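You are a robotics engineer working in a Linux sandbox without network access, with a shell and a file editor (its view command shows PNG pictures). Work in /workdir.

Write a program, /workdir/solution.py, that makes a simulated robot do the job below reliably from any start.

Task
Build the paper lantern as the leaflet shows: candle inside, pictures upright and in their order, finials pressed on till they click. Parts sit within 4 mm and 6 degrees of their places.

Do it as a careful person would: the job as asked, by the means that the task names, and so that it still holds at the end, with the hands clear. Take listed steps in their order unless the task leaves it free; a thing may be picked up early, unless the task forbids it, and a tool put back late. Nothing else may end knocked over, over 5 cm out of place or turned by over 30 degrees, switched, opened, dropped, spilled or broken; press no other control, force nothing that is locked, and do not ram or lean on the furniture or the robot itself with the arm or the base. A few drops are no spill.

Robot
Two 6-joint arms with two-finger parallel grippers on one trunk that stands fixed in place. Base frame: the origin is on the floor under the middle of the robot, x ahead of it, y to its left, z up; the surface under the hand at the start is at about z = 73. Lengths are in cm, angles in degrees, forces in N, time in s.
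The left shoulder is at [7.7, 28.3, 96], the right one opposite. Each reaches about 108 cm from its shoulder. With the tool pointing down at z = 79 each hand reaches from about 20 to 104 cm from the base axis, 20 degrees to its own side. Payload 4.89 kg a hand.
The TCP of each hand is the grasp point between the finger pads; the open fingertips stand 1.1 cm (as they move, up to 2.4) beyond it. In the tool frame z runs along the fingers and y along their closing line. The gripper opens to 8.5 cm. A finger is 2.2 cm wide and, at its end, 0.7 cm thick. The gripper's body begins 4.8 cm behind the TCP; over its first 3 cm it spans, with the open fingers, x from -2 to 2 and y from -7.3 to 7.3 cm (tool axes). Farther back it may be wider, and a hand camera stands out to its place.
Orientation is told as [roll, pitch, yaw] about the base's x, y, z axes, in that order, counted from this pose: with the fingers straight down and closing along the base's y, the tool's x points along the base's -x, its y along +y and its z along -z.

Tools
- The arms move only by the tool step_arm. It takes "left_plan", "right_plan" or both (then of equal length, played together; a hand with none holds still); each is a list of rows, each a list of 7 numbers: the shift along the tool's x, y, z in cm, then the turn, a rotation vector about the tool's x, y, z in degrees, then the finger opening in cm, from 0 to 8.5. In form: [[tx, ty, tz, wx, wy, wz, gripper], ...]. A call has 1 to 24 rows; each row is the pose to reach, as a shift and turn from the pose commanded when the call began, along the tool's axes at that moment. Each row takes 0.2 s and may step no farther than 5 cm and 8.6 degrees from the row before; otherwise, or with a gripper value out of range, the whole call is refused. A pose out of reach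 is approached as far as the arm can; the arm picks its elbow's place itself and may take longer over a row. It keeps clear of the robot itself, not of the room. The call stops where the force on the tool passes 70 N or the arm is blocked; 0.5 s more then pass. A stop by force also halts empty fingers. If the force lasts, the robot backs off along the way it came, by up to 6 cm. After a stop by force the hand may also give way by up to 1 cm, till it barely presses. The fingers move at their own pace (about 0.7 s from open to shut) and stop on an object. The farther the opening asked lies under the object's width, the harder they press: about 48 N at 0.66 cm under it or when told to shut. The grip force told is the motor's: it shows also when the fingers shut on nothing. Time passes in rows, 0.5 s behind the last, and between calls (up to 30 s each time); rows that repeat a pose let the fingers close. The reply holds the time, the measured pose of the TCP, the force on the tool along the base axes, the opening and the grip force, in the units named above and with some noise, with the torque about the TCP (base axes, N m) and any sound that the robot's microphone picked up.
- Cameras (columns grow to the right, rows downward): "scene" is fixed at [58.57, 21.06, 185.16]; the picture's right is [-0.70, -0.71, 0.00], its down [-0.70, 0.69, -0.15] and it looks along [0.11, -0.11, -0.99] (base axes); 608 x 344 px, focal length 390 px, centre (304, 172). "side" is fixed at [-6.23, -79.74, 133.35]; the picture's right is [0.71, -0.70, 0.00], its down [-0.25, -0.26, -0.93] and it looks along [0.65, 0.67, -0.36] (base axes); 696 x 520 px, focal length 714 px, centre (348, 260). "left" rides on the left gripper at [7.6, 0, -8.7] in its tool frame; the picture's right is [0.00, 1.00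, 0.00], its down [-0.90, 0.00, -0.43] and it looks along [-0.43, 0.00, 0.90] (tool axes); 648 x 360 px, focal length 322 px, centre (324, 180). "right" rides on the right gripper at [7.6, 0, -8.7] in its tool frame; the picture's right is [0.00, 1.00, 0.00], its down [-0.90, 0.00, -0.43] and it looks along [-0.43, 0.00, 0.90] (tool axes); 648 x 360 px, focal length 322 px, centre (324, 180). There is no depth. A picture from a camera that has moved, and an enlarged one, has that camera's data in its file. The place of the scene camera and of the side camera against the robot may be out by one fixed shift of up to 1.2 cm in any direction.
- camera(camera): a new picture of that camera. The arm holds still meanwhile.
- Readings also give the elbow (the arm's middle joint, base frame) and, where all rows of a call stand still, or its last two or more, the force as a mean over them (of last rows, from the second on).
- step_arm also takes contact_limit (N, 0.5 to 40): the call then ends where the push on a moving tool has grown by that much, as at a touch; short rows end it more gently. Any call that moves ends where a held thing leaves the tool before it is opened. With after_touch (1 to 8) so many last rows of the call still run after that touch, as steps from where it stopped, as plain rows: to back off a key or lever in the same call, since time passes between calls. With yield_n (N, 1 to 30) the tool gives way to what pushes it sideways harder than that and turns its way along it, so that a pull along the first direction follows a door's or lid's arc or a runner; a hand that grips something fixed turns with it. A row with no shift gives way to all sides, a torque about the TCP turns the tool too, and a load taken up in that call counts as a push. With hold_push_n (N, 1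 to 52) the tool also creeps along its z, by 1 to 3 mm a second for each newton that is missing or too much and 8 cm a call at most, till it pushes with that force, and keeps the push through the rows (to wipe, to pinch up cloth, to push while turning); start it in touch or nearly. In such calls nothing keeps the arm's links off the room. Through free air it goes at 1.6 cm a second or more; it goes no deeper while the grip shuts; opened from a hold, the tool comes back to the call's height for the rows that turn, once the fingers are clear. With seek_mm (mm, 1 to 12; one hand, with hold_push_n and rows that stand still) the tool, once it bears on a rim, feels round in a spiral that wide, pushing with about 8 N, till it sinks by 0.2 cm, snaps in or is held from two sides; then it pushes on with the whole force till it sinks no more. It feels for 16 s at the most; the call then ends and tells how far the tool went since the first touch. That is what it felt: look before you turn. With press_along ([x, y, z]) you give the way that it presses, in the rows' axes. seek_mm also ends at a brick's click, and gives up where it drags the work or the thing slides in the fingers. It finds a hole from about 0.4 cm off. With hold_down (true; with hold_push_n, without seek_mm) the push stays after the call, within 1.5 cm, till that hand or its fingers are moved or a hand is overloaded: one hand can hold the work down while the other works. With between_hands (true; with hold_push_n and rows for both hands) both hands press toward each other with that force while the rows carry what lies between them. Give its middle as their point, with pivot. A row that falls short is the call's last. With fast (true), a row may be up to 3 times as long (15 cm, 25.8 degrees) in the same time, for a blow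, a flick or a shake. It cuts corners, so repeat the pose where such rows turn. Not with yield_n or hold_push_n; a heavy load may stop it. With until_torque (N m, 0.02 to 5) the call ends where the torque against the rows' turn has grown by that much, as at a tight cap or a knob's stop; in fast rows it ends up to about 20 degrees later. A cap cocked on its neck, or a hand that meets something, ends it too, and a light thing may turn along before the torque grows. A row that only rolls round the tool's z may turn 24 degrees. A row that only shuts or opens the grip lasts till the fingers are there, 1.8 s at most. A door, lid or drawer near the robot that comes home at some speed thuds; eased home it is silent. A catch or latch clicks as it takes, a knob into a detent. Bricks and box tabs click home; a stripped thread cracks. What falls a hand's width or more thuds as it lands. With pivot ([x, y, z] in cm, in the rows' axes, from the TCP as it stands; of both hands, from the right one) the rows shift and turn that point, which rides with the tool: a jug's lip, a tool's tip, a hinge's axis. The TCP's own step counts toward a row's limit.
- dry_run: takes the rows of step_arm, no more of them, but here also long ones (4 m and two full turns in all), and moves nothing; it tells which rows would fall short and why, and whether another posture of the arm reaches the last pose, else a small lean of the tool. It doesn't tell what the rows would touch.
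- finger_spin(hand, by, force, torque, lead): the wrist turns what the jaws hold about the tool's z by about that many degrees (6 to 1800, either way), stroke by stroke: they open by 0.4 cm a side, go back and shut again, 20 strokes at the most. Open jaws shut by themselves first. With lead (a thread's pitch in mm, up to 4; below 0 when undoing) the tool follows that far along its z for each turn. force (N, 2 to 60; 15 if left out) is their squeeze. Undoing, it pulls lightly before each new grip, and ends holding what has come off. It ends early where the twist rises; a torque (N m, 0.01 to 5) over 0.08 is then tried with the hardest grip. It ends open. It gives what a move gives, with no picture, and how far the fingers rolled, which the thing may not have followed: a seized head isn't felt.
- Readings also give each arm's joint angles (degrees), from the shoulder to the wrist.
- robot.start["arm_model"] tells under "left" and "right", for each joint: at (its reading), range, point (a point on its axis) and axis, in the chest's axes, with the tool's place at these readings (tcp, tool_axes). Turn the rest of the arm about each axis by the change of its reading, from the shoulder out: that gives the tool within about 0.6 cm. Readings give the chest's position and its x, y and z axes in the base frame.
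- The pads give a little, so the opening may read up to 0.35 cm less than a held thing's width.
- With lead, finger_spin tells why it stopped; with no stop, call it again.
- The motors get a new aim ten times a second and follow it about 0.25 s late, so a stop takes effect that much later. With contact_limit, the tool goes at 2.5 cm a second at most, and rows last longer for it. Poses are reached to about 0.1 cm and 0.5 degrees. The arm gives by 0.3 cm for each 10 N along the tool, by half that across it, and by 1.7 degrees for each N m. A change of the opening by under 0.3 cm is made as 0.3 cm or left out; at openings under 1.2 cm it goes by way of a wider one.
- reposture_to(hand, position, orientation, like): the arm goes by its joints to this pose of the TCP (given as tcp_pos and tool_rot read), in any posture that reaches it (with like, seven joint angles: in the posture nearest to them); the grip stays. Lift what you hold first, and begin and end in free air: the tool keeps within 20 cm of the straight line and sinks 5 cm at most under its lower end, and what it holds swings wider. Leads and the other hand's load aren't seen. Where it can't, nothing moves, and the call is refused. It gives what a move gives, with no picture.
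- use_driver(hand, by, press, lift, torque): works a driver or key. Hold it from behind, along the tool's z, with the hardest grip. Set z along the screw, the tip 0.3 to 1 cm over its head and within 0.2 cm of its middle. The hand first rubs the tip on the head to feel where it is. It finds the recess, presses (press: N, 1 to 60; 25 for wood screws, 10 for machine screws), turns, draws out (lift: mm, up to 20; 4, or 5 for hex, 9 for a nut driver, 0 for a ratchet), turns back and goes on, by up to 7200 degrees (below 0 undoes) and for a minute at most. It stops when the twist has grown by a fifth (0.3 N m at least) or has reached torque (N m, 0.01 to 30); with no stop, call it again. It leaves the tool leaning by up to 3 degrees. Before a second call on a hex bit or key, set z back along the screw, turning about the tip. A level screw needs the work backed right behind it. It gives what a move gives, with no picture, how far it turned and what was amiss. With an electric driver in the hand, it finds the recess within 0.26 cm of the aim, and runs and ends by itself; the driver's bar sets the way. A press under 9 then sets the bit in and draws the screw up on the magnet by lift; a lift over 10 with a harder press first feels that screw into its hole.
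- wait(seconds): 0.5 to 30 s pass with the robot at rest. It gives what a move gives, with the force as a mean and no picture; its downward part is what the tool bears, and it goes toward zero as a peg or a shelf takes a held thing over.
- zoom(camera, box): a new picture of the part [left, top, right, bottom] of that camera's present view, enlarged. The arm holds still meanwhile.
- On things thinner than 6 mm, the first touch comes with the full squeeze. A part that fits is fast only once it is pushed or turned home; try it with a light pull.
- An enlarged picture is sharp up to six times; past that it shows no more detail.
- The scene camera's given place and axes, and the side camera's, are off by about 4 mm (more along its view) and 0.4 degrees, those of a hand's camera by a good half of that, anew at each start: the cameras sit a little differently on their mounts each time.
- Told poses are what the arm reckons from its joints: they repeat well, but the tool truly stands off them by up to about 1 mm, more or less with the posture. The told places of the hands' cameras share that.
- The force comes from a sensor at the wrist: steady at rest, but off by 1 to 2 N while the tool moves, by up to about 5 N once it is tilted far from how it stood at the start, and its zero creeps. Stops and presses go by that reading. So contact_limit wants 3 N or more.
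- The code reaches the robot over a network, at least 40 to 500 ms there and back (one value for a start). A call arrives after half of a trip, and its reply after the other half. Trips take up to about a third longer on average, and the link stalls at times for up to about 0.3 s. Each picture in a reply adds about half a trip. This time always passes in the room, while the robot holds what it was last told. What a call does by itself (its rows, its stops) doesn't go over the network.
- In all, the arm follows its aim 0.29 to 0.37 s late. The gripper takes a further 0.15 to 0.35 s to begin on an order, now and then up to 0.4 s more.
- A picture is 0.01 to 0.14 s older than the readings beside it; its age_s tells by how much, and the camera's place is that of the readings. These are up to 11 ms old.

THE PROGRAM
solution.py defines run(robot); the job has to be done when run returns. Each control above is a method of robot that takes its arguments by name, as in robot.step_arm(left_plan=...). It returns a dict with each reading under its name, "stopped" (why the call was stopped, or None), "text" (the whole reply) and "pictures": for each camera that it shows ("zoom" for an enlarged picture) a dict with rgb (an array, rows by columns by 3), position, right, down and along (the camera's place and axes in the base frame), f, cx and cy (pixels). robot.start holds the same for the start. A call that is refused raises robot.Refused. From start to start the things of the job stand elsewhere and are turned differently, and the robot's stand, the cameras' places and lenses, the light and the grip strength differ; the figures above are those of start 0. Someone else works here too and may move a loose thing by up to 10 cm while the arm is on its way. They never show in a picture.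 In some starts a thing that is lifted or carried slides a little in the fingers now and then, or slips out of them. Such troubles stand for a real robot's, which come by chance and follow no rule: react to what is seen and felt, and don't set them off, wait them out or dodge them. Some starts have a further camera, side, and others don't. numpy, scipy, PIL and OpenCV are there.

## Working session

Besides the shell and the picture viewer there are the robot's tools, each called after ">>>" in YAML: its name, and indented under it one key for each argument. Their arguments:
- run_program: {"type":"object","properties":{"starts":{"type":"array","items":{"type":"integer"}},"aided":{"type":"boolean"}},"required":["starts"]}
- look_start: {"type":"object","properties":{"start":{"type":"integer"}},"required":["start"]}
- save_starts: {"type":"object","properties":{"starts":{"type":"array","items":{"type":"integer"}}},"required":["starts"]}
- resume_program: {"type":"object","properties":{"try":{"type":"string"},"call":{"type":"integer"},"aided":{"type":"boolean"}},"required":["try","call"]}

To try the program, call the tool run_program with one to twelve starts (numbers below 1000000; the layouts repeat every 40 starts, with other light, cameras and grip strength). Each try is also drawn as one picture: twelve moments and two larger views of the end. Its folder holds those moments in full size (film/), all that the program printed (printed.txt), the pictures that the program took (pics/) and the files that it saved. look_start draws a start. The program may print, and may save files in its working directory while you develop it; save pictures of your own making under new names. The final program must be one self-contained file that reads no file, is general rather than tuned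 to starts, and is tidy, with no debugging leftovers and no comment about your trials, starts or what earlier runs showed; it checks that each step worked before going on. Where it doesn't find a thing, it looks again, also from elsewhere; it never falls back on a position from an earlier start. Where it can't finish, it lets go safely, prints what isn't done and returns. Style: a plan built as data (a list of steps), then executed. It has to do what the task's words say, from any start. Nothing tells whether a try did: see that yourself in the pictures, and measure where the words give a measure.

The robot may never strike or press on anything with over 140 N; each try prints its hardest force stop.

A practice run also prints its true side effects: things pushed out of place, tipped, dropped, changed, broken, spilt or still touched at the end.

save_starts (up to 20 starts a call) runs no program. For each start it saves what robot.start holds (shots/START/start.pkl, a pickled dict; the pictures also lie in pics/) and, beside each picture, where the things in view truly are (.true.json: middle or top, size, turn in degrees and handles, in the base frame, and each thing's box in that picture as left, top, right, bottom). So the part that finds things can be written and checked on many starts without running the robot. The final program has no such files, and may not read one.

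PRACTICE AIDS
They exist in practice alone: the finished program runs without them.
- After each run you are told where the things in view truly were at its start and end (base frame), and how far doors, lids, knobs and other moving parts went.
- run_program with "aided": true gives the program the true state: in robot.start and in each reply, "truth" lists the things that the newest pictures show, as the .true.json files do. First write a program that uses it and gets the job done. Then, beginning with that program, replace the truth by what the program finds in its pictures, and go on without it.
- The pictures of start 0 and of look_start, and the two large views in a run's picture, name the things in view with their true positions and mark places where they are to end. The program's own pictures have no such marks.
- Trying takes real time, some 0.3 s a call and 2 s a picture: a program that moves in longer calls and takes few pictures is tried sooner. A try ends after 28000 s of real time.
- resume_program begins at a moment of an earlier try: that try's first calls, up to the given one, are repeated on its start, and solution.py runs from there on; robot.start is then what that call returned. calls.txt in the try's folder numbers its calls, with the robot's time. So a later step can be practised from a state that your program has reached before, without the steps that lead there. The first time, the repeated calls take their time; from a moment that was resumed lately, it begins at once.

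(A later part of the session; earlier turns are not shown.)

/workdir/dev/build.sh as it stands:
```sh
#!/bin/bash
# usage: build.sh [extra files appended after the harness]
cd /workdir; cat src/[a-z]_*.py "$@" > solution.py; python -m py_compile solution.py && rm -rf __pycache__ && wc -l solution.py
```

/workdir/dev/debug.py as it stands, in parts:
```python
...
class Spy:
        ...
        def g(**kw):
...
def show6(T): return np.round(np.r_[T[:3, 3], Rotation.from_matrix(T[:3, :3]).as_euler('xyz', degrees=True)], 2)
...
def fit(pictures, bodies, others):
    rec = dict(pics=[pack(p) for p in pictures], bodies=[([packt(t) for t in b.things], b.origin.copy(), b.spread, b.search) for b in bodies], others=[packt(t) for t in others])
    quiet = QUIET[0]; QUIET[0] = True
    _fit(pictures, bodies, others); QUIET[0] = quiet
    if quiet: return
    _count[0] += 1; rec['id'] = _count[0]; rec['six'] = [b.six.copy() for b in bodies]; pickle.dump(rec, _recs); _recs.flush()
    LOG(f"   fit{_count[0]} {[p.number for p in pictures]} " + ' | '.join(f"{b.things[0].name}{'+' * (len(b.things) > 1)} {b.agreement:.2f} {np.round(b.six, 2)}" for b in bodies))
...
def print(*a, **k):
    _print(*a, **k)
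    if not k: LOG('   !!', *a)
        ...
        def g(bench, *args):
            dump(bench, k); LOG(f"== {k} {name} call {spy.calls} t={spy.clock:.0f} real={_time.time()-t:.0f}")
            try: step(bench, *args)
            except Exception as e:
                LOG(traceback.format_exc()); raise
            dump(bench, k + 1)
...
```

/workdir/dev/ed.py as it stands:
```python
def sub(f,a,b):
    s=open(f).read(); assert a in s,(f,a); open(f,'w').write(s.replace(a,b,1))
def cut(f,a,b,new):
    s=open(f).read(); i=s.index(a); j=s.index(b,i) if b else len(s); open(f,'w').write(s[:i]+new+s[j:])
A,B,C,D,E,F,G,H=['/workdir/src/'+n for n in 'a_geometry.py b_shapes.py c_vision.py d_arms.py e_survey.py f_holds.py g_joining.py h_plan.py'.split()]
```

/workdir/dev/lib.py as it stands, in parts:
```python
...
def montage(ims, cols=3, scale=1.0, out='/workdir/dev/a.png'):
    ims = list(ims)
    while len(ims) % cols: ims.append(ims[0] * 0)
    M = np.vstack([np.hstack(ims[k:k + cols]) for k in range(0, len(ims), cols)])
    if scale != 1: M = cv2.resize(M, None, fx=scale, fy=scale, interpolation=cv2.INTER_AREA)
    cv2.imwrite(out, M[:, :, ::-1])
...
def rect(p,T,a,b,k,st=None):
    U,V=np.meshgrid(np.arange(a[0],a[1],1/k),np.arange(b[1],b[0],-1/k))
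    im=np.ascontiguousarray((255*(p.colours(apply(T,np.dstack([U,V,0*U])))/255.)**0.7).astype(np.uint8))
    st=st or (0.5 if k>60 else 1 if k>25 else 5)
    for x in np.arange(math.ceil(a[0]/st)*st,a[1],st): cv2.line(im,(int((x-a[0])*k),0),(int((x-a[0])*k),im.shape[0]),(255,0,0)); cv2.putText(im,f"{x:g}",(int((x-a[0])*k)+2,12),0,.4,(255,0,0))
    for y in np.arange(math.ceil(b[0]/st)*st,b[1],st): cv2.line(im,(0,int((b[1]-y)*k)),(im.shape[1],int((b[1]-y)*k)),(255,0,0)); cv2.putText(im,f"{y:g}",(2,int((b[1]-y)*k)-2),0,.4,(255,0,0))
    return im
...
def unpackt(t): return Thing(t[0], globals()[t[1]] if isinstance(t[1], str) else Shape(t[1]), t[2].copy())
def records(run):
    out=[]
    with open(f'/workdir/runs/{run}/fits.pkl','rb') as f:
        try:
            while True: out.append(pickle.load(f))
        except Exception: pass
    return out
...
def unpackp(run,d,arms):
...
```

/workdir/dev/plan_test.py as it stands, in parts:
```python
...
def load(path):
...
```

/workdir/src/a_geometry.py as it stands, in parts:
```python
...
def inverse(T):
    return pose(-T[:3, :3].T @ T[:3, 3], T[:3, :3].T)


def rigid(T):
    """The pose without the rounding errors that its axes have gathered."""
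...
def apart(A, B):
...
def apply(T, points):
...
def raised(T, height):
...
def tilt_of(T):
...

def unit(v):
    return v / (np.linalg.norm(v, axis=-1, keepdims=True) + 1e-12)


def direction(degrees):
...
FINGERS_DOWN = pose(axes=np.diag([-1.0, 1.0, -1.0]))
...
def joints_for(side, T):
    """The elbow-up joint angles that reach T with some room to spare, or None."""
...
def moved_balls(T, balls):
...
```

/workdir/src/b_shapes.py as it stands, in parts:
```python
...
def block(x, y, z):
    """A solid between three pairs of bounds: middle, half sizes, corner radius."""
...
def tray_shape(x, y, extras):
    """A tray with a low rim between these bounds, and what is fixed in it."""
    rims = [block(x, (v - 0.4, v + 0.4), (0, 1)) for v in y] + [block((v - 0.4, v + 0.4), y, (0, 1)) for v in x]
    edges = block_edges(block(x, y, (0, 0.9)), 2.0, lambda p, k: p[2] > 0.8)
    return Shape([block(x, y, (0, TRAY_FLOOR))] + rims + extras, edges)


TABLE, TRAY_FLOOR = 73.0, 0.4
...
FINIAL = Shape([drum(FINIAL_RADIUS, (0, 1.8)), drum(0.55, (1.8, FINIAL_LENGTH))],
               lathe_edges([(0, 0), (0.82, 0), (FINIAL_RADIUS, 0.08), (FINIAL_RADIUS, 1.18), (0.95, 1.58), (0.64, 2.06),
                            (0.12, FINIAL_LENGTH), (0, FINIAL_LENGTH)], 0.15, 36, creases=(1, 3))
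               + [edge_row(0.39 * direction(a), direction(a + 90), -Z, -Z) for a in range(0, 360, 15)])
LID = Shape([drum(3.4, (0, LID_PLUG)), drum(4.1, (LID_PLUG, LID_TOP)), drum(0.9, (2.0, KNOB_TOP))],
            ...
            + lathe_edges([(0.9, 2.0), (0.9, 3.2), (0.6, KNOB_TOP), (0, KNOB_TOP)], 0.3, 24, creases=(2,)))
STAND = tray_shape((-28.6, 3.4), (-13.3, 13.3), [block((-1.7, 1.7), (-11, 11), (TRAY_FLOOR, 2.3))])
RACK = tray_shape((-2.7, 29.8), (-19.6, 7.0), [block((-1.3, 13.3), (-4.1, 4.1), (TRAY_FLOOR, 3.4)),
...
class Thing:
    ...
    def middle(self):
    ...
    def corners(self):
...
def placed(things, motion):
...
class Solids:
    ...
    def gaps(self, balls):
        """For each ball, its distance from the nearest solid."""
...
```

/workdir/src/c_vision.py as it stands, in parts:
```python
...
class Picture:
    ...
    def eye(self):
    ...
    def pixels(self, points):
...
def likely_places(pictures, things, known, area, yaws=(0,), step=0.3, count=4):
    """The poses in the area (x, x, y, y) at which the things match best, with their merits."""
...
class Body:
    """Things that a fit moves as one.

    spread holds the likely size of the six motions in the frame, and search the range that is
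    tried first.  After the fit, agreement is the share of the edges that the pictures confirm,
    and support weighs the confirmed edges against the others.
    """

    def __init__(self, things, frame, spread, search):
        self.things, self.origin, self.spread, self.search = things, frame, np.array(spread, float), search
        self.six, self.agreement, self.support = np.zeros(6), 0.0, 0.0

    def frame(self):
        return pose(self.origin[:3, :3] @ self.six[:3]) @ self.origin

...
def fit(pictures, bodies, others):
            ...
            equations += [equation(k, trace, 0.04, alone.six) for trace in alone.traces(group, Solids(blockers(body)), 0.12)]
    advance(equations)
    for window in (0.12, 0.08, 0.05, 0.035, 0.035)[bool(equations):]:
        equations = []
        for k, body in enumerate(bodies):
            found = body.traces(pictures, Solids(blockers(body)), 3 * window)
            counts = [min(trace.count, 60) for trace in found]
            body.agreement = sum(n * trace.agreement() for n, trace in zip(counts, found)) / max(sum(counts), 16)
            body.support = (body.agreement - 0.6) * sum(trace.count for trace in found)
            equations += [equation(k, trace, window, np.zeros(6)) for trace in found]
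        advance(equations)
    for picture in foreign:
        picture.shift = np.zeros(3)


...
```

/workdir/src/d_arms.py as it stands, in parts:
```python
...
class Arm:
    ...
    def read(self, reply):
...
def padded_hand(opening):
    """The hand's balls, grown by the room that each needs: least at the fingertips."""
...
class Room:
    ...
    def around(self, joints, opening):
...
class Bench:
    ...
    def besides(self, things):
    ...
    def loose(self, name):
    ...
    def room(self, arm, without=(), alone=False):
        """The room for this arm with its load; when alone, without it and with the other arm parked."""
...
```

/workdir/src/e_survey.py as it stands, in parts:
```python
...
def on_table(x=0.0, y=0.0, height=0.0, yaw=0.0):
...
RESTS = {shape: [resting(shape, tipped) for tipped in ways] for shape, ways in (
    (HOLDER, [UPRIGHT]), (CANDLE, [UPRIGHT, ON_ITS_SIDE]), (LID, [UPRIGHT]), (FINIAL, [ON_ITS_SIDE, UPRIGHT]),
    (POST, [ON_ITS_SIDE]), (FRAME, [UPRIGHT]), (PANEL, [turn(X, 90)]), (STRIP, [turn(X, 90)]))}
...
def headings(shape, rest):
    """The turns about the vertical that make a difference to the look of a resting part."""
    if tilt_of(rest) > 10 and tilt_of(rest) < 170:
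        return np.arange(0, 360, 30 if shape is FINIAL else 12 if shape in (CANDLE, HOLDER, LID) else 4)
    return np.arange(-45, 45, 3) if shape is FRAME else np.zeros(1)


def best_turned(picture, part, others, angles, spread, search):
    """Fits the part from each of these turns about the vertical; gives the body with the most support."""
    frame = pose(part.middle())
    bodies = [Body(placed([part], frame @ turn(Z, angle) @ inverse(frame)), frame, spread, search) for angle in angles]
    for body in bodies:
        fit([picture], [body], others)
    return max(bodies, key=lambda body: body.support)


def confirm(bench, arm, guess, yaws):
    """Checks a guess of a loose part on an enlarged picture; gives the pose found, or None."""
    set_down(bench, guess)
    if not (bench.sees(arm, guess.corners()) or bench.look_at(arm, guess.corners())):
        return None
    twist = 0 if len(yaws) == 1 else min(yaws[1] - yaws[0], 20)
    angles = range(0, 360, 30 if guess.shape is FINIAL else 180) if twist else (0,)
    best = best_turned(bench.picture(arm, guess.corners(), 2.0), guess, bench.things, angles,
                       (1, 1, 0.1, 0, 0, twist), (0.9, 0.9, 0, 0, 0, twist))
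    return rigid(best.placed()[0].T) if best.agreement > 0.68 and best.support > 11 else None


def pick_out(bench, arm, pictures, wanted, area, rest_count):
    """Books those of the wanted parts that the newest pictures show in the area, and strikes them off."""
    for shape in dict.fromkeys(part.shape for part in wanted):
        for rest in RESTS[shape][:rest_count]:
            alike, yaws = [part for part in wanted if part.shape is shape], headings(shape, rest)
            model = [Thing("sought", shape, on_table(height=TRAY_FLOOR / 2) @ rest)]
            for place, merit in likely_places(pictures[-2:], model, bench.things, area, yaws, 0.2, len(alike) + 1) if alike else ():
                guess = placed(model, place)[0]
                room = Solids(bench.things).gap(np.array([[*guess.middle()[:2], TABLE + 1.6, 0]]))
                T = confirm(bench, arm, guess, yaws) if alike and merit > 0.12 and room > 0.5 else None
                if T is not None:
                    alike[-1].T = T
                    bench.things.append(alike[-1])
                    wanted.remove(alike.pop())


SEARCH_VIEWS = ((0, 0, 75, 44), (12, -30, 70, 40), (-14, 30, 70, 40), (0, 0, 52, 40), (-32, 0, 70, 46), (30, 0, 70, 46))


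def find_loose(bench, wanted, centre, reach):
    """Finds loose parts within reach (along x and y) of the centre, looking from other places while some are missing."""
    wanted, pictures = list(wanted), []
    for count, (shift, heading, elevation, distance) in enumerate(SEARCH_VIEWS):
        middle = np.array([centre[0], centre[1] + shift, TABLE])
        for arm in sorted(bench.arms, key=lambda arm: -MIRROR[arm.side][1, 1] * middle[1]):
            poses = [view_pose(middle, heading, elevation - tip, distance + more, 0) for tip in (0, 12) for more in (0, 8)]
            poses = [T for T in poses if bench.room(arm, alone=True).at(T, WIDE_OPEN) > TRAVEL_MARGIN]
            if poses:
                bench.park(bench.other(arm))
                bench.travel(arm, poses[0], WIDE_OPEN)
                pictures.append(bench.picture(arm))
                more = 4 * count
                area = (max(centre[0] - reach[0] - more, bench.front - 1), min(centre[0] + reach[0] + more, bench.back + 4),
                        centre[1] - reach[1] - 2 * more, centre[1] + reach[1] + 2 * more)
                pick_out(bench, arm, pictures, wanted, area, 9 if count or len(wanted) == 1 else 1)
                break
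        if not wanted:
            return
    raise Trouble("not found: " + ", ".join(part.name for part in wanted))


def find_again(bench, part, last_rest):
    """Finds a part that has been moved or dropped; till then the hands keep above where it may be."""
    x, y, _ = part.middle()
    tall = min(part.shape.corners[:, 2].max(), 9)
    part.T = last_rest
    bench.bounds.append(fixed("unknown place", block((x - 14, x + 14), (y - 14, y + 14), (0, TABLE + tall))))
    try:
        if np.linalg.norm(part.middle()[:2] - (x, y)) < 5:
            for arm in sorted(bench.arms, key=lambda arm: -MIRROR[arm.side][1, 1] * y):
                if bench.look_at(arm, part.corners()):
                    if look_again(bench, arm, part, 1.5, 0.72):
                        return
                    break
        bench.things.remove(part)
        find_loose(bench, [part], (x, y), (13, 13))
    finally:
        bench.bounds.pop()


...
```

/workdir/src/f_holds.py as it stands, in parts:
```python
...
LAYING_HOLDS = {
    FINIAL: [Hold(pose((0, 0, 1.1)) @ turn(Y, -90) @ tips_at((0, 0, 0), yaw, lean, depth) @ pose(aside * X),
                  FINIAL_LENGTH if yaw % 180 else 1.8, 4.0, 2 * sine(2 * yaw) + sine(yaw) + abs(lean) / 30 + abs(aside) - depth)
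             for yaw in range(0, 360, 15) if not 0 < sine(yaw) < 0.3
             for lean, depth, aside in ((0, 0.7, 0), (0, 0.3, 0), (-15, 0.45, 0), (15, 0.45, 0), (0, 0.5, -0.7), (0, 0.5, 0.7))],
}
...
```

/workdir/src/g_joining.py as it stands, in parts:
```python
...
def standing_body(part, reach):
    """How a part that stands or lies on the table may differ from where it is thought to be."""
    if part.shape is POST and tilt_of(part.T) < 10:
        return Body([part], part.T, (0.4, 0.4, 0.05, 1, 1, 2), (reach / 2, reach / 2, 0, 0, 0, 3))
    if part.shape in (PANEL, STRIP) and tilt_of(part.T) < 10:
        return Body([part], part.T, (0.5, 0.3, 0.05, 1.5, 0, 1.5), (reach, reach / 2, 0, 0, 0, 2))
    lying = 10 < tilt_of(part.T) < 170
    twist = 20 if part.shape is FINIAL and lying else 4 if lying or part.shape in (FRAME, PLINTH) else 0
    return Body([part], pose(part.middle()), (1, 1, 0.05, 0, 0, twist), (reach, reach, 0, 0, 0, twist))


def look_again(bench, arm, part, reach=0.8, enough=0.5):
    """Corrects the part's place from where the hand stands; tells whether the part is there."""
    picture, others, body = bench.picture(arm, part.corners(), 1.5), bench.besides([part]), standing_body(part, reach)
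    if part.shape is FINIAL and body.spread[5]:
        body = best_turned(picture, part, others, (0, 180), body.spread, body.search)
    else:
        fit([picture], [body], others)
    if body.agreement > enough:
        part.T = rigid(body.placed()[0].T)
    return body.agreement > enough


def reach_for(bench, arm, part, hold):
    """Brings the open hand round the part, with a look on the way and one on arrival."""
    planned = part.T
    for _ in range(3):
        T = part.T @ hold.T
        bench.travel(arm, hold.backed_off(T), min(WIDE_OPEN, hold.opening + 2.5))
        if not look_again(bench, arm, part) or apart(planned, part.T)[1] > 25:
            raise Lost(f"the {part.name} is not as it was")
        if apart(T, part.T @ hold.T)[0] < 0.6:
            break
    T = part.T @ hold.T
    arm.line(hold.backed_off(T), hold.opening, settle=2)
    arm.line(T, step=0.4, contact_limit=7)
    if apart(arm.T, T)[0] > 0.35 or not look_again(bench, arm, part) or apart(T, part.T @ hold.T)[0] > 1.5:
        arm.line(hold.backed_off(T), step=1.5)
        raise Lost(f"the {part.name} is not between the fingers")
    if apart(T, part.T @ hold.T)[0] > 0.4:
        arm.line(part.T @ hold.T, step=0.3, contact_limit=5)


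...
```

View /workdir/dev/a.png

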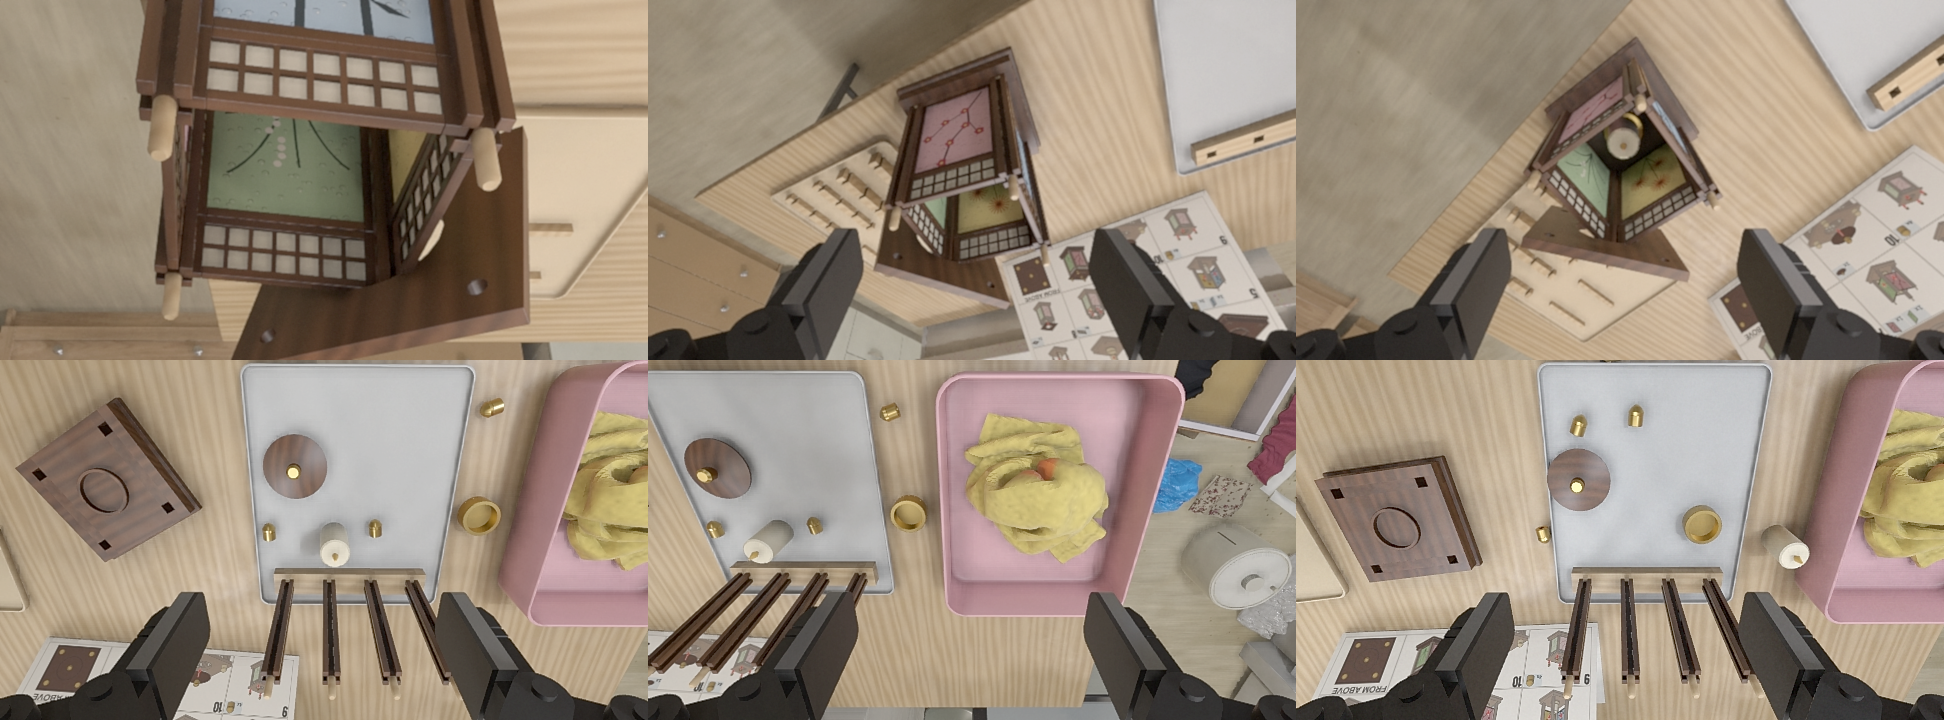

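```bash
cd /workdir && grep -A300 "likely sought" runs/017_start71/log.txt | sed 's/  */ /g' | grep -v "sought 0.[0-6]" | cut -c1-150 | head -42; python - <<'E'
import pickle
exec(open('dev/lib.py').read())
d=pickle.load(open('runs/016_start71/state1.pkl','rb'))
print(d['rest'],[np.round(t[2][:3,3],1) for t in d['things'] if t[0] in('finial','stand')])
E
```

```text
{'front': np.float64(64.21476653164298), 'back': np.float64(102.05058070750938)} [array([97.1, 45.6, 73. ]), array([90.2, 34.2, 74.3]), array([89.6, 49. , 74.3]), array([72.8, 62.6, 73.9]), array([65. , 38.1, 73.9])]
```

```bash
cd /workdir && grep -n "likely\|#[0-9]* [lr] " runs/017_start71/log.txt | sed 's/  */ /g' | cut -c1-160 | tail -42 | head -30; grep "sought 0.[7-9]\|sought 1" runs/017_start71/log.txt | sed 's/  */ /g' | cut -c1-100
```

```text
8: #11 l n=7 g=8.5 -> [58.05, 60.01, 114.99] [-0.1, -12.0, 0.0] o=8.52 F=[0.6, -0.2, -0.2] 
9: likely PLINTH [1, 2, 3, 4, 5] (83.1,14.0,30):0.53 (93.6,-23.1,-3):0.20 8.7s
12: #13 l n=12 g=8.5 -> [67.55, 19.46, 102.13] [0.3, -24.4, -20.3] o=8.52 F=[0.5, 1.4, -0.2] 
13: #15 l n=12 g=8.5 -> [82.71, 13.4, 106.69] [-0.3, 5.5, 54.7] o=8.52 F=[-0.2, 0.2, -0.4] 
14: #17 l n=11 g=8.5 -> [83.44, 13.39, 106.72] [0.0, 5.6, 130.0] o=8.52 F=[0.0, 0.1, -0.3] 
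15: #19 l n=21 g=8.5 -> [83.29, 13.99, 106.72] [2.9, 0.0, -28.4] o=8.52 F=[-0.2, 0.1, 0.0] 
16: #20 l n=10 g=8.5 -> [83.15, 14.34, 106.7] [-0.1, 5.5, -95.2] o=8.52 F=[0.1, -0.4, 0.1] 
17: #22 l n=7 g=8.5 -> [76.0, 26.0, 103.5] [-0.1, -19.6, -60.3] o=8.52 F=[0.4, 0.4, -1.1] 
18: #24 l n=10 g=8.5 -> [50.01, 47.95, 113.04] [0.0, 0.0, -0.2] o=8.52 F=[0.4, -0.3, 0.1] 
19: #25 r n=16 g=8.5 -> [69.76, 4.15, 102.15] [0.0, -24.4, 35.9] o=8.52 F=[0.0, 0.0, 0.5] 
20: #27 r n=21 g=8.5 -> [75.38, 13.0, 105.71] [-0.1, 20.6, -174.3] o=8.52 F=[-0.6, -0.4, 0.8] 
21: #29 r n=21 g=8.5 -> [69.95, 14.62, 103.82] [-8.4, -17.8, 22.9] o=8.52 F=[-0.4, -0.1, 0.9] 
22: #30 r n=5 g=8.5 -> [69.06, 14.82, 103.51] [-0.1, -19.5, -3.9] o=8.52 F=[-1.2, 0.0, 0.3] 
25: likely STAND [1, 2, 3, 4, 5] (97.0,45.6,2):0.53 (97.0,51.5,4):0.45 6.6s
28: likely RACK [1, 2, 3, 4, 5] (72.5,-10.3,-2):0.54 (76.7,-10.7,-2):0.42 5.6s
31: likely FRAME [1, 2, 3, 4, 5] (93.8,-22.8,-3):0.49 (78.8,-21.0,-3):0.24 3.5s
34: #32 r n=19 g=8.5 -> [49.99, -47.97, 113.05] [-0.1, -0.1, 0.0] o=8.52 F=[1.2, 0.3, -0.3] 
35: #33 l n=9 g=8.5 -> [78.77, 41.61, 106.73] [0.1, 0.5, 0.3] o=8.52 F=[-0.5, 0.0, -0.1] 
36: likely LID [14] (80.3,38.0,0):0.50 (91.7,43.0,0):0.14 0.1s
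38: likely HOLDER [14] (86.5,62.6,0):0.37 (91.9,43.4,0):0.19 0.1s
40: likely CANDLE [14] (89.9,43.2,0):0.30 (92.7,43.4,0):0.16 0.1s
42: likely FINIAL [14] (88.5,48.8,180):0.31 (89.5,33.8,-90):0.28 (73.1,61.4,-90):0.25 (70.9,61.4,180):0.17 (100.1,40.0,-90):0.16 1.2s
103: #43 l n=5 g=8.5 -> [77.9, 56.36, 102.49] [0.0, -4.5, -29.9] o=8.52 F=[0.3, -0.4, -0.1] 
104: likely FINIAL [14, 23] (100.2,37.2,90):0.23 (100.2,44.0,90):0.22 3.5s
129: likely FINIAL [14, 23] (99.8,44.6,0):0.23 (99.8,37.8,0):0.22 0.3s
132: #49 l n=9 g=8.5 -> [77.9, 24.89, 102.47] [0.0, -4.5, 29.8] o=8.52 F=[0.2, 0.7, 0.0] 
133: likely FINIAL [23, 28] (100.2,42.4,-90):0.28 (63.2,59.8,180):0.28 3.8s
146: #52 l n=13 g=8.5 -> [65.22, 67.52, 90.38] [-0.1, 25.2, 74.9] o=8.52 F=[-0.3, -0.3, -1.2] 
159: likely FINIAL [23, 28] (63.4,59.2,0):0.29 (99.8,42.8,0):0.21 0.3s
161: #55 l n=21 g=8.5 -> [91.67, 43.66, 104.1] [5.9, 15.1, -81.7] o=8.52 F=[-0.4, -0.2, 0.5] 
 fit10 [15] sought 1.00 [-0.07 -0.02 -0.01 0. 0. 0. ]
 fit11 [16] sought 0.93 [ 0.16 0.14 -0.01 0. 0. 0. ]
 fit12 [17] sought 0.94 [-0.03 -0.1 0.01 0. 0. 0. ]
 fit13 [18] sought 0.96 [-0.16 -0.03 -0.01 0. 0. 6.85]
 fit34 [19] sought 0.98 [-0.52 0.3 -0. 0. 0. 1.51]
 fit37 [20] sought 0.99 [ 0.03 0.04 0. 0. 0. 19.64]
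 fit38 [20] sought 0.99 [ 0.03 0.04 0. 0. 0. -10.2 ]
```

```bash
cd /workdir && cat dev/plan_test.py | head -60
```

```text
"""kinematic dry run of the planner on saved worlds: plan_test.py [-v] state files"""
__name__='offline'
exec(open('/workdir/dev/lib.py').read())
class FakeRobot:
    class Refused(Exception): pass
    def __init__(s):
        s.T={k:PARKED[k].copy() for k in PARKED}; s.g={k:8.5 for k in PARKED}; s.calls=0; s.rows=0; s.q={}; s.start=s.reply(); s.width=0
    def reply(s):
        r={'stopped':None,'text':'heard: snap'}
        for k in s.T:
            q=joints_for(k,s.T[k])
            if q is None: print('   !! out of range',k,show6(s.T[k])); q=s.q[k]
            s.q[k]=q
            r.update({k+'_tcp_pos':s.T[k][:3,3],k+'_tool_rot':Rotation.from_matrix((s.T[k]@FINGERS_DOWN)[:3,:3]).as_euler('xyz',degrees=True),k+'_joint angles':np.insert(q,2,0),k+'_opening':s.g[k],k+'_wrist_force':[0,0,0]})
        return r
    def step_arm(s,**kw):
        k='left' if 'left_plan' in kw else 'right'; rows=kw[k+'_plan']; s.calls+=1; s.rows+=len(rows)+2.5
        P=[np.eye(4)]+[nudge(r[:6]) for r in rows]
        for a,b in zip(P,P[1:]): assert apart(a,b)[0]<5 and apart(a,b)[1]<8.6,apart(a,b)
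        s.T[k]=s.T[k]@P[-1]; s.g[k]=rows[-1][6] or s.width; return s.reply()
def fit(pictures,bodies,others):
    for b in bodies: b.agreement=1
Bench.picture=lambda *a,**k:None
_g=grip
def grip(bench,arm,part,hold):
    bench.robot.width=hold.width; _g(bench,arm,part,hold)
_j=join
def join(bench,part,seat,m):
    if V: print('   move',part.name,(round(m.cost,2),m.arm.side,show6(m.hold.T@FINGERS_DOWN),m.turn))
    COSTS.append(f'{m.arm.side[0]}{m.cost:.1f}'); _j(bench,part,seat,m)
_l=lay_elsewhere
def lay_elsewhere(*a): t=time.time(); _l(*a); COSTS.append(f'LAY({time.time()-t:.0f}s)')
_d=Room.detour
def detour(*a): t=time.time(); r=_d(*a); COSTS.append(f'DETOUR({r and len(r)},{time.time()-t:.0f}s)'); return r
Room.detour=detour
V='-v' in sys.argv; COSTS=[]
import warnings; warnings.filterwarnings('ignore')
def load(path):
    d=pickle.load(open(path,'rb')); r=FakeRobot(); b=Bench(r)
    b.things=[unpackt(t) for t in d['things']]; b.bounds=[unpackt(t) for t in d['bounds']]; b.built=[b.things[i] for i in d['built']]
    for t in b.things: t.T=rigid(t.T)
    vars(b).update(d['rest'])
    if not b.back:
        b.back=b.named('stand')[0].T[0,3]+5; b.front=59.2 if b.back<100 else 64.2
        b.things=[t for t in b.things if not (t.name=='finial' and abs(t.T[1,3]-24.43)<0.1)]
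        for t in b.named('bin'): t.shape.solids[0,2]+=0.65; t.shape.solids[0,5]+=0.65
    return b,d['step']
def go(b,first):
    COSTS.clear()
    for name,step,args in PLAN[first:]:
        t=time.time()
        try: step(b,*args)
        except Trouble as e: COSTS.append(f'TROUBLE {name}: {e}'); break
        if V: print(name,f'{time.time()-t:.1f}s',b.robot.calls,show6(b.built[-1].T))
    return b
for path in [a for a in sys.argv[1:] if a.endswith('pkl')]:
    t=time.time(); b=go(*load(path)); print(path.split('/')[-2],show6(b.built[0].T)[[0,1,5]],' '.join(COSTS),f'{b.robot.rows*0.2:.0f}s cpu {time.time()-t:.0f}s',flush=True)
```

```bash
cd /workdir && cat > dev/t23.py <<'E'
exec(open('/workdir/dev/plan_test.py').read())
b,k=load('runs/017_start67/state20.pkl')
part=b.loose('finial')[0]; room=b.room(b.left,[part],alone=True)
res=[]
for h in LAYING_HOLDS[FINIAL]:
    T=part.T@h.T; q=joints_for('left',T)
    if q is None: continue
    hb=moved_balls(T,padded_hand(round(h.width,1))); g=room.solids.gaps(hb); i=g.argmin()
    res.append((round(min(room.around(q,o) for o in (h.opening,h.width)),2),h.width,show6(T@FINGERS_DOWN),hb[i].round(2)))
res.sort(key=lambda r:-r[0])
for r in res[:5]: print(r)
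print(show6(part.T),part.middle())
E
python dev/t23.py
```

```text
(np.float64(-0.11), 2.4, array([61.8 , 35.4 , 75.78,  0.  ,  0.  ,  4.56]), array([62.64, 33.91, 73.76,  0.38]))
(np.float64(-0.27), 2.4, array([62.79, 36.09, 75.78,  0.  ,  0.  , 64.56]), array([63.89, 34.77, 73.76,  0.38]))
(np.float64(-0.27), 2.4, array([  62.79,   36.09,   75.78,    0.  ,    0.  , -115.44]), array([63.89, 34.77, 73.76,  0.38]))
(np.float64(-0.34), 2.4, array([ 62.01,  35.54,  75.76,   0.  , -15.  , -10.44]), array([63.48, 36.85, 74.  ,  0.38]))
(np.float64(-0.34), 2.4, array([ 61.81,  35.58,  75.78,   0.  ,   0.  , -10.44]), array([62.79, 36.97, 73.76,  0.38]))
[62.41 36.55 73.91 85.44 90.    0.  ] [62.50221411 35.3542036  73.91193078]
```

```bash
cd /workdir && cat > /tmp/e.py <<'E'
exec(open('dev/ed.py').read())
sub(B,"    rims = [block(x, (v - 0.4, v + 0.4), (0, 1)) for v in y] + [block((v - 0.4, v + 0.4), y, (0, 1)) for v in x]",
'''    across_x, across_y = (((low - 0.05, low + 0.6), (high - 0.6, high + 0.05)) for low, high in (x, y))
    rims = [block(x, rim, (0, 1)) for rim in across_y] + [block(rim, y, (0, 1)) for rim in across_x]''')
E
python /tmp/e.py; cat > dev/t20.py <<'E'
exec(open('dev/lib.py').read())
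run='017_start71'; ims=[]
for r in [x for x in records(run) if x.get('likely')=='sought'][3::1]:
    p=unpackp(run,r['pics'][-1],{}); known=[unpackt(t) for t in r['known']]
    if ims and ims[-1][0]==p.number: continue
    m=[Thing('f',FINIAL,on_table(height=.2)@RESTS[FINIAL][0])]
    print(p.number,p.pixels(np.array([65,37.5,74])).round(),[(T[:2,3].round(1),round(mm,2)) for T,mm in likely_places([p],m,known,(63,68,34,42),np.arange(0,360,30),0.2,1)])
    ims.append((p.number,p))
# rim cross-section
run='017_start53'; r=[x for x in records(run) if x['id'] and x['bodies'][0][0][0][1]=='FINIAL' and x['bodies'][0][0][0][0]=='finial'][0]
p=unpackp(run,r['pics'][0],{}); st=[unpackt(t) for t in r['others'] if t[0]=='stand'][0]
q=apply(inverse(st.T),p.eye()); print(q)
r=[x for x in records(run) if x.get('likely')=='sought'][0]; p=unpackp(run,r['pics'][-1],{}); print(apply(inverse(st.T),p.eye()))
montage([rect(p,raised(st.T,.9),(-31,-25),(-3,3),70,1),rect(p,raised(st.T,.9),(-20,-14),(10,16),70,1),rect(p,raised(st.T,.9),(-20,-14),(-16,-10),70,1)],3)
E
python dev/t20.py
```

```text
14 [286. -34.] [(array([63., 34.]), 0.0)]
23 [113.  64.] [(array([66. , 38.8]), 0.22)]
28 [492.  32.] [(array([66. , 37.6]), 0.28)]
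33 [271. -47.] [(array([63., 34.]), 0.0)]
36 [579. -26.] [(array([66.8, 40.6]), 0.03)]
37 [ 13. -26.] [(array([66.8, 37.4]), 0.07)]
[-21.43337138   3.6703961   12.54920322]
[-25.58058936  -4.14384639  42.43115927]
```

View /workdir/dev/a.png

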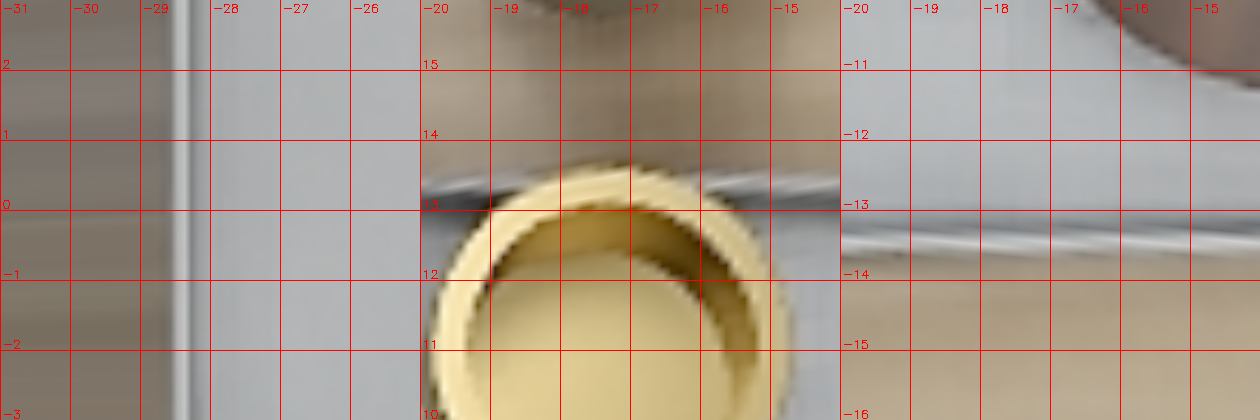

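```bash
cd /workdir && cat > /tmp/e.py <<'E'
exec(open('dev/ed.py').read())
sub(B,'''    across_x, across_y = (((low - 0.05, low + 0.6), (high - 0.6, high + 0.05)) for low, high in (x, y))
    rims = [block(x, rim, (0, 1)) for rim in across_y] + [block(rim, y, (0, 1)) for rim in across_x]''',
"    rims = [block(x, (v - 0.3, v + 0.3), (0, 1)) for v in y] + [block((v - 0.3, v + 0.3), y, (0, 1)) for v in x]")
sub(B,"STAND = tray_shape((-28.6, 3.4), (-13.3, 13.3),","STAND = tray_shape((-28.45, 3.4), (-13.38, 13.38),")
sub(C,'''After the fit, agreement is the share of the edges that the pictures confirm,
    and support weighs the confirmed edges against the others.
''','''After the fit, in_view counts the edges that the pictures should show, and
    agreement is the share of them that they confirm.
''')
sub(C,"self.six, self.agreement, self.support = np.zeros(6), 0.0, 0.0","self.six, self.agreement, self.in_view = np.zeros(6), 0.0, 0")
sub(C,"body.support = (body.agreement - 0.6) * sum(trace.count for trace in found)","body.in_view = sum(trace.count for trace in found)")
sub(E,"gives the body with the most support.","gives the best confirmed body.")
sub(E,"key=lambda body: body.support)","key=lambda body: (body.agreement - 0.75) * min(body.in_view, 130) / 130)")
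sub(E,"best.agreement > 0.68 and best.support > 11","best.agreement > 0.68 and (best.agreement - 0.6) * best.in_view > 11")
sub(E,"yaws, 0.2, len(alike) + 1) if alike","yaws, 0.2, len(alike) + 3) if alike")
cut(E,"SEARCH_VIEWS =","def find_loose",'''SEARCH_VIEWS = ((0, 0, 0, 75, 44), (-12, 0, 0, 72, 38), (0, 12, -30, 70, 40), (0, -14, 30, 70, 40), (6, 0, 0, 52, 40),
                (-10, -20, 0, 70, 40), (-10, 20, 0, 70, 40), (0, -32, 0, 70, 46), (0, 30, 0, 70, 46))


''')
sub(E,'''    for count, (shift, heading, elevation, distance) in enumerate(SEARCH_VIEWS):
        middle = np.array([centre[0], centre[1] + shift, TABLE])''','''    for count, (ahead, aside, heading, elevation, distance) in enumerate(SEARCH_VIEWS):
        middle = np.array([max(centre[0] + ahead, bench.front + 4), centre[1] + aside, TABLE])''')
sub(E,"more = 4 * count","more = 3 * count")
E
python /tmp/e.py
cat > dev/t21.py <<'E'
exec(open('dev/lib.py').read())
import os
bad=[];n=0;marg=[]
for run in sorted(os.listdir('runs')):
    if not run.startswith('017'): continue
    seen=set()
    for r in records(run):
        if not r['id'] or len(r['bodies'])!=1: continue
        t=r['bodies'][0][0]
        if len(t)==1 and t[0][1]=='FINIAL' and t[0][0]=='finial' and 10<tilt_of(t[0][2])<170 and r['pics'][0]['number'] not in seen:
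            seen.add(r['pics'][0]['number'])
            pic=unpackp(run,r['pics'][0],{}); g=unpackt(t[0]); others=[unpackt(t) for t in r['others']]
            bs=[best_turned(pic,g,others,(a,),r['bodies'][0][2],r['bodies'][0][3]) for a in (0,180)]
            s=[(b.agreement-.75)*b.in_view for b in bs]; n+=1
            if max(b.agreement for b in bs)>0.5 and s[0]-s[1]<8: print(run,r['id'],[(round(b.agreement,2),b.in_view) for b in bs],np.round(s))
print(n)
E
python dev/t21.py; python dev/plan_test.py runs/017_start67/state20.pkl
```

```text
017_start50 172 [(0.57, 124), (0.59, 87)] [-22. -14.]
017_start50 174 [(0.58, 123), (1.0, 85)] [-21.  21.]
017_start65 142 [(0.96, 75), (0.83, 137)] [16. 11.]
017_start65 144 [(0.73, 122), (1.0, 86)] [-3. 21.]
017_start65 148 [(0.67, 122), (1.0, 87)] [-10.  22.]
017_start65 152 [(0.71, 122), (1.0, 87)] [-4. 21.]
017_start65 156 [(0.95, 75), (0.85, 138)] [15. 14.]
017_start65 158 [(0.72, 122), (1.0, 86)] [-4. 21.]
017_start65 162 [(0.7, 123), (1.0, 87)] [-7. 21.]
142
017_start67 [69.15  5.24 -8.04] LAY(6s) l1.0 l0.2 81s cpu 9s
```

```bash
cd /workdir && cat > /tmp/e.py <<'E'
exec(open('dev/ed.py').read())
sub(B,"direction(a + 90), -Z, -Z) for a in range(0, 360, 15)])","direction(a + 90), -Z, -direction(a), shade=-1)\n                  for a in range(0, 360, 15)])")
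cut(G,"def look_again(","def reach_for(",'''def look_again(bench, arm, part, reach=0.8, enough=0.5, either_way=False):
    """Corrects the part's place from where the hand stands; tells whether the part is there."""
    picture, others, body = bench.picture(arm, part.corners(), 1.5), bench.besides([part]), standing_body(part, reach)
    if either_way and lies(part.T):
        body = best_turned(picture, part, others, (0, 180), body.spread, body.search)
    else:
        fit([picture], [body], others)
    if body.agreement > enough:
        part.T = rigid(body.placed()[0].T)
    return body.agreement > enough


''')
sub(G,"if not look_again(bench, arm, part) or apart(planned","if not look_again(bench, arm, part, either_way=True) or apart(planned")
sub(G,'''    lying = 10 < tilt_of(part.T) < 170
    twist = 20 if part.shape is FINIAL and lying else 4 if lying or''','''    twist = 20 if part.shape is FINIAL and lies(part.T) else 4 if lies(part.T) or''')
sub(E,"look_again(bench, arm, part, 1.5, 0.72)","look_again(bench, arm, part, 1.5, 0.72, either_way=True)")
sub(E,"    if tilt_of(rest) > 10 and tilt_of(rest) < 170:","    if lies(rest):")
sub(A,'''def unit(v):''','''def lies(T):
    return 10 < tilt_of(T) < 170


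def unit(v):''')
E
python /tmp/e.py; python dev/t21.py; dev/build.sh dev/debug.py; python dev/plan_test.py runs/017_start67/state1.pkl
```

```text
017_start50 172 [(0.59, 124), (0.59, 87)] [-20. -14.]
017_start50 174 [(0.58, 123), (1.0, 85)] [-21.  21.]
017_start65 144 [(0.68, 123), (1.0, 86)] [-9. 21.]
017_start65 148 [(0.64, 122), (1.0, 87)] [-13.  22.]
017_start65 152 [(0.66, 124), (1.0, 87)] [-11.  21.]
017_start65 158 [(0.64, 122), (1.0, 86)] [-14.  21.]
017_start65 162 [(0.66, 123), (1.0, 87)] [-11.  21.]
142
2129 solution.py
017_start67 [69.16  5.21 -8.22] l0.1 l0.4 l0.2 l0.2 l0.3 l0.3 r0.8 r0.8 r0.4 r0.5 r0.6 r0.7 r0.5 r0.6 r0.3 l1.3 l1.2 LAY(6s) l1.1 LAY(7s) l1.0 l0.2 784s cpu 43s
```

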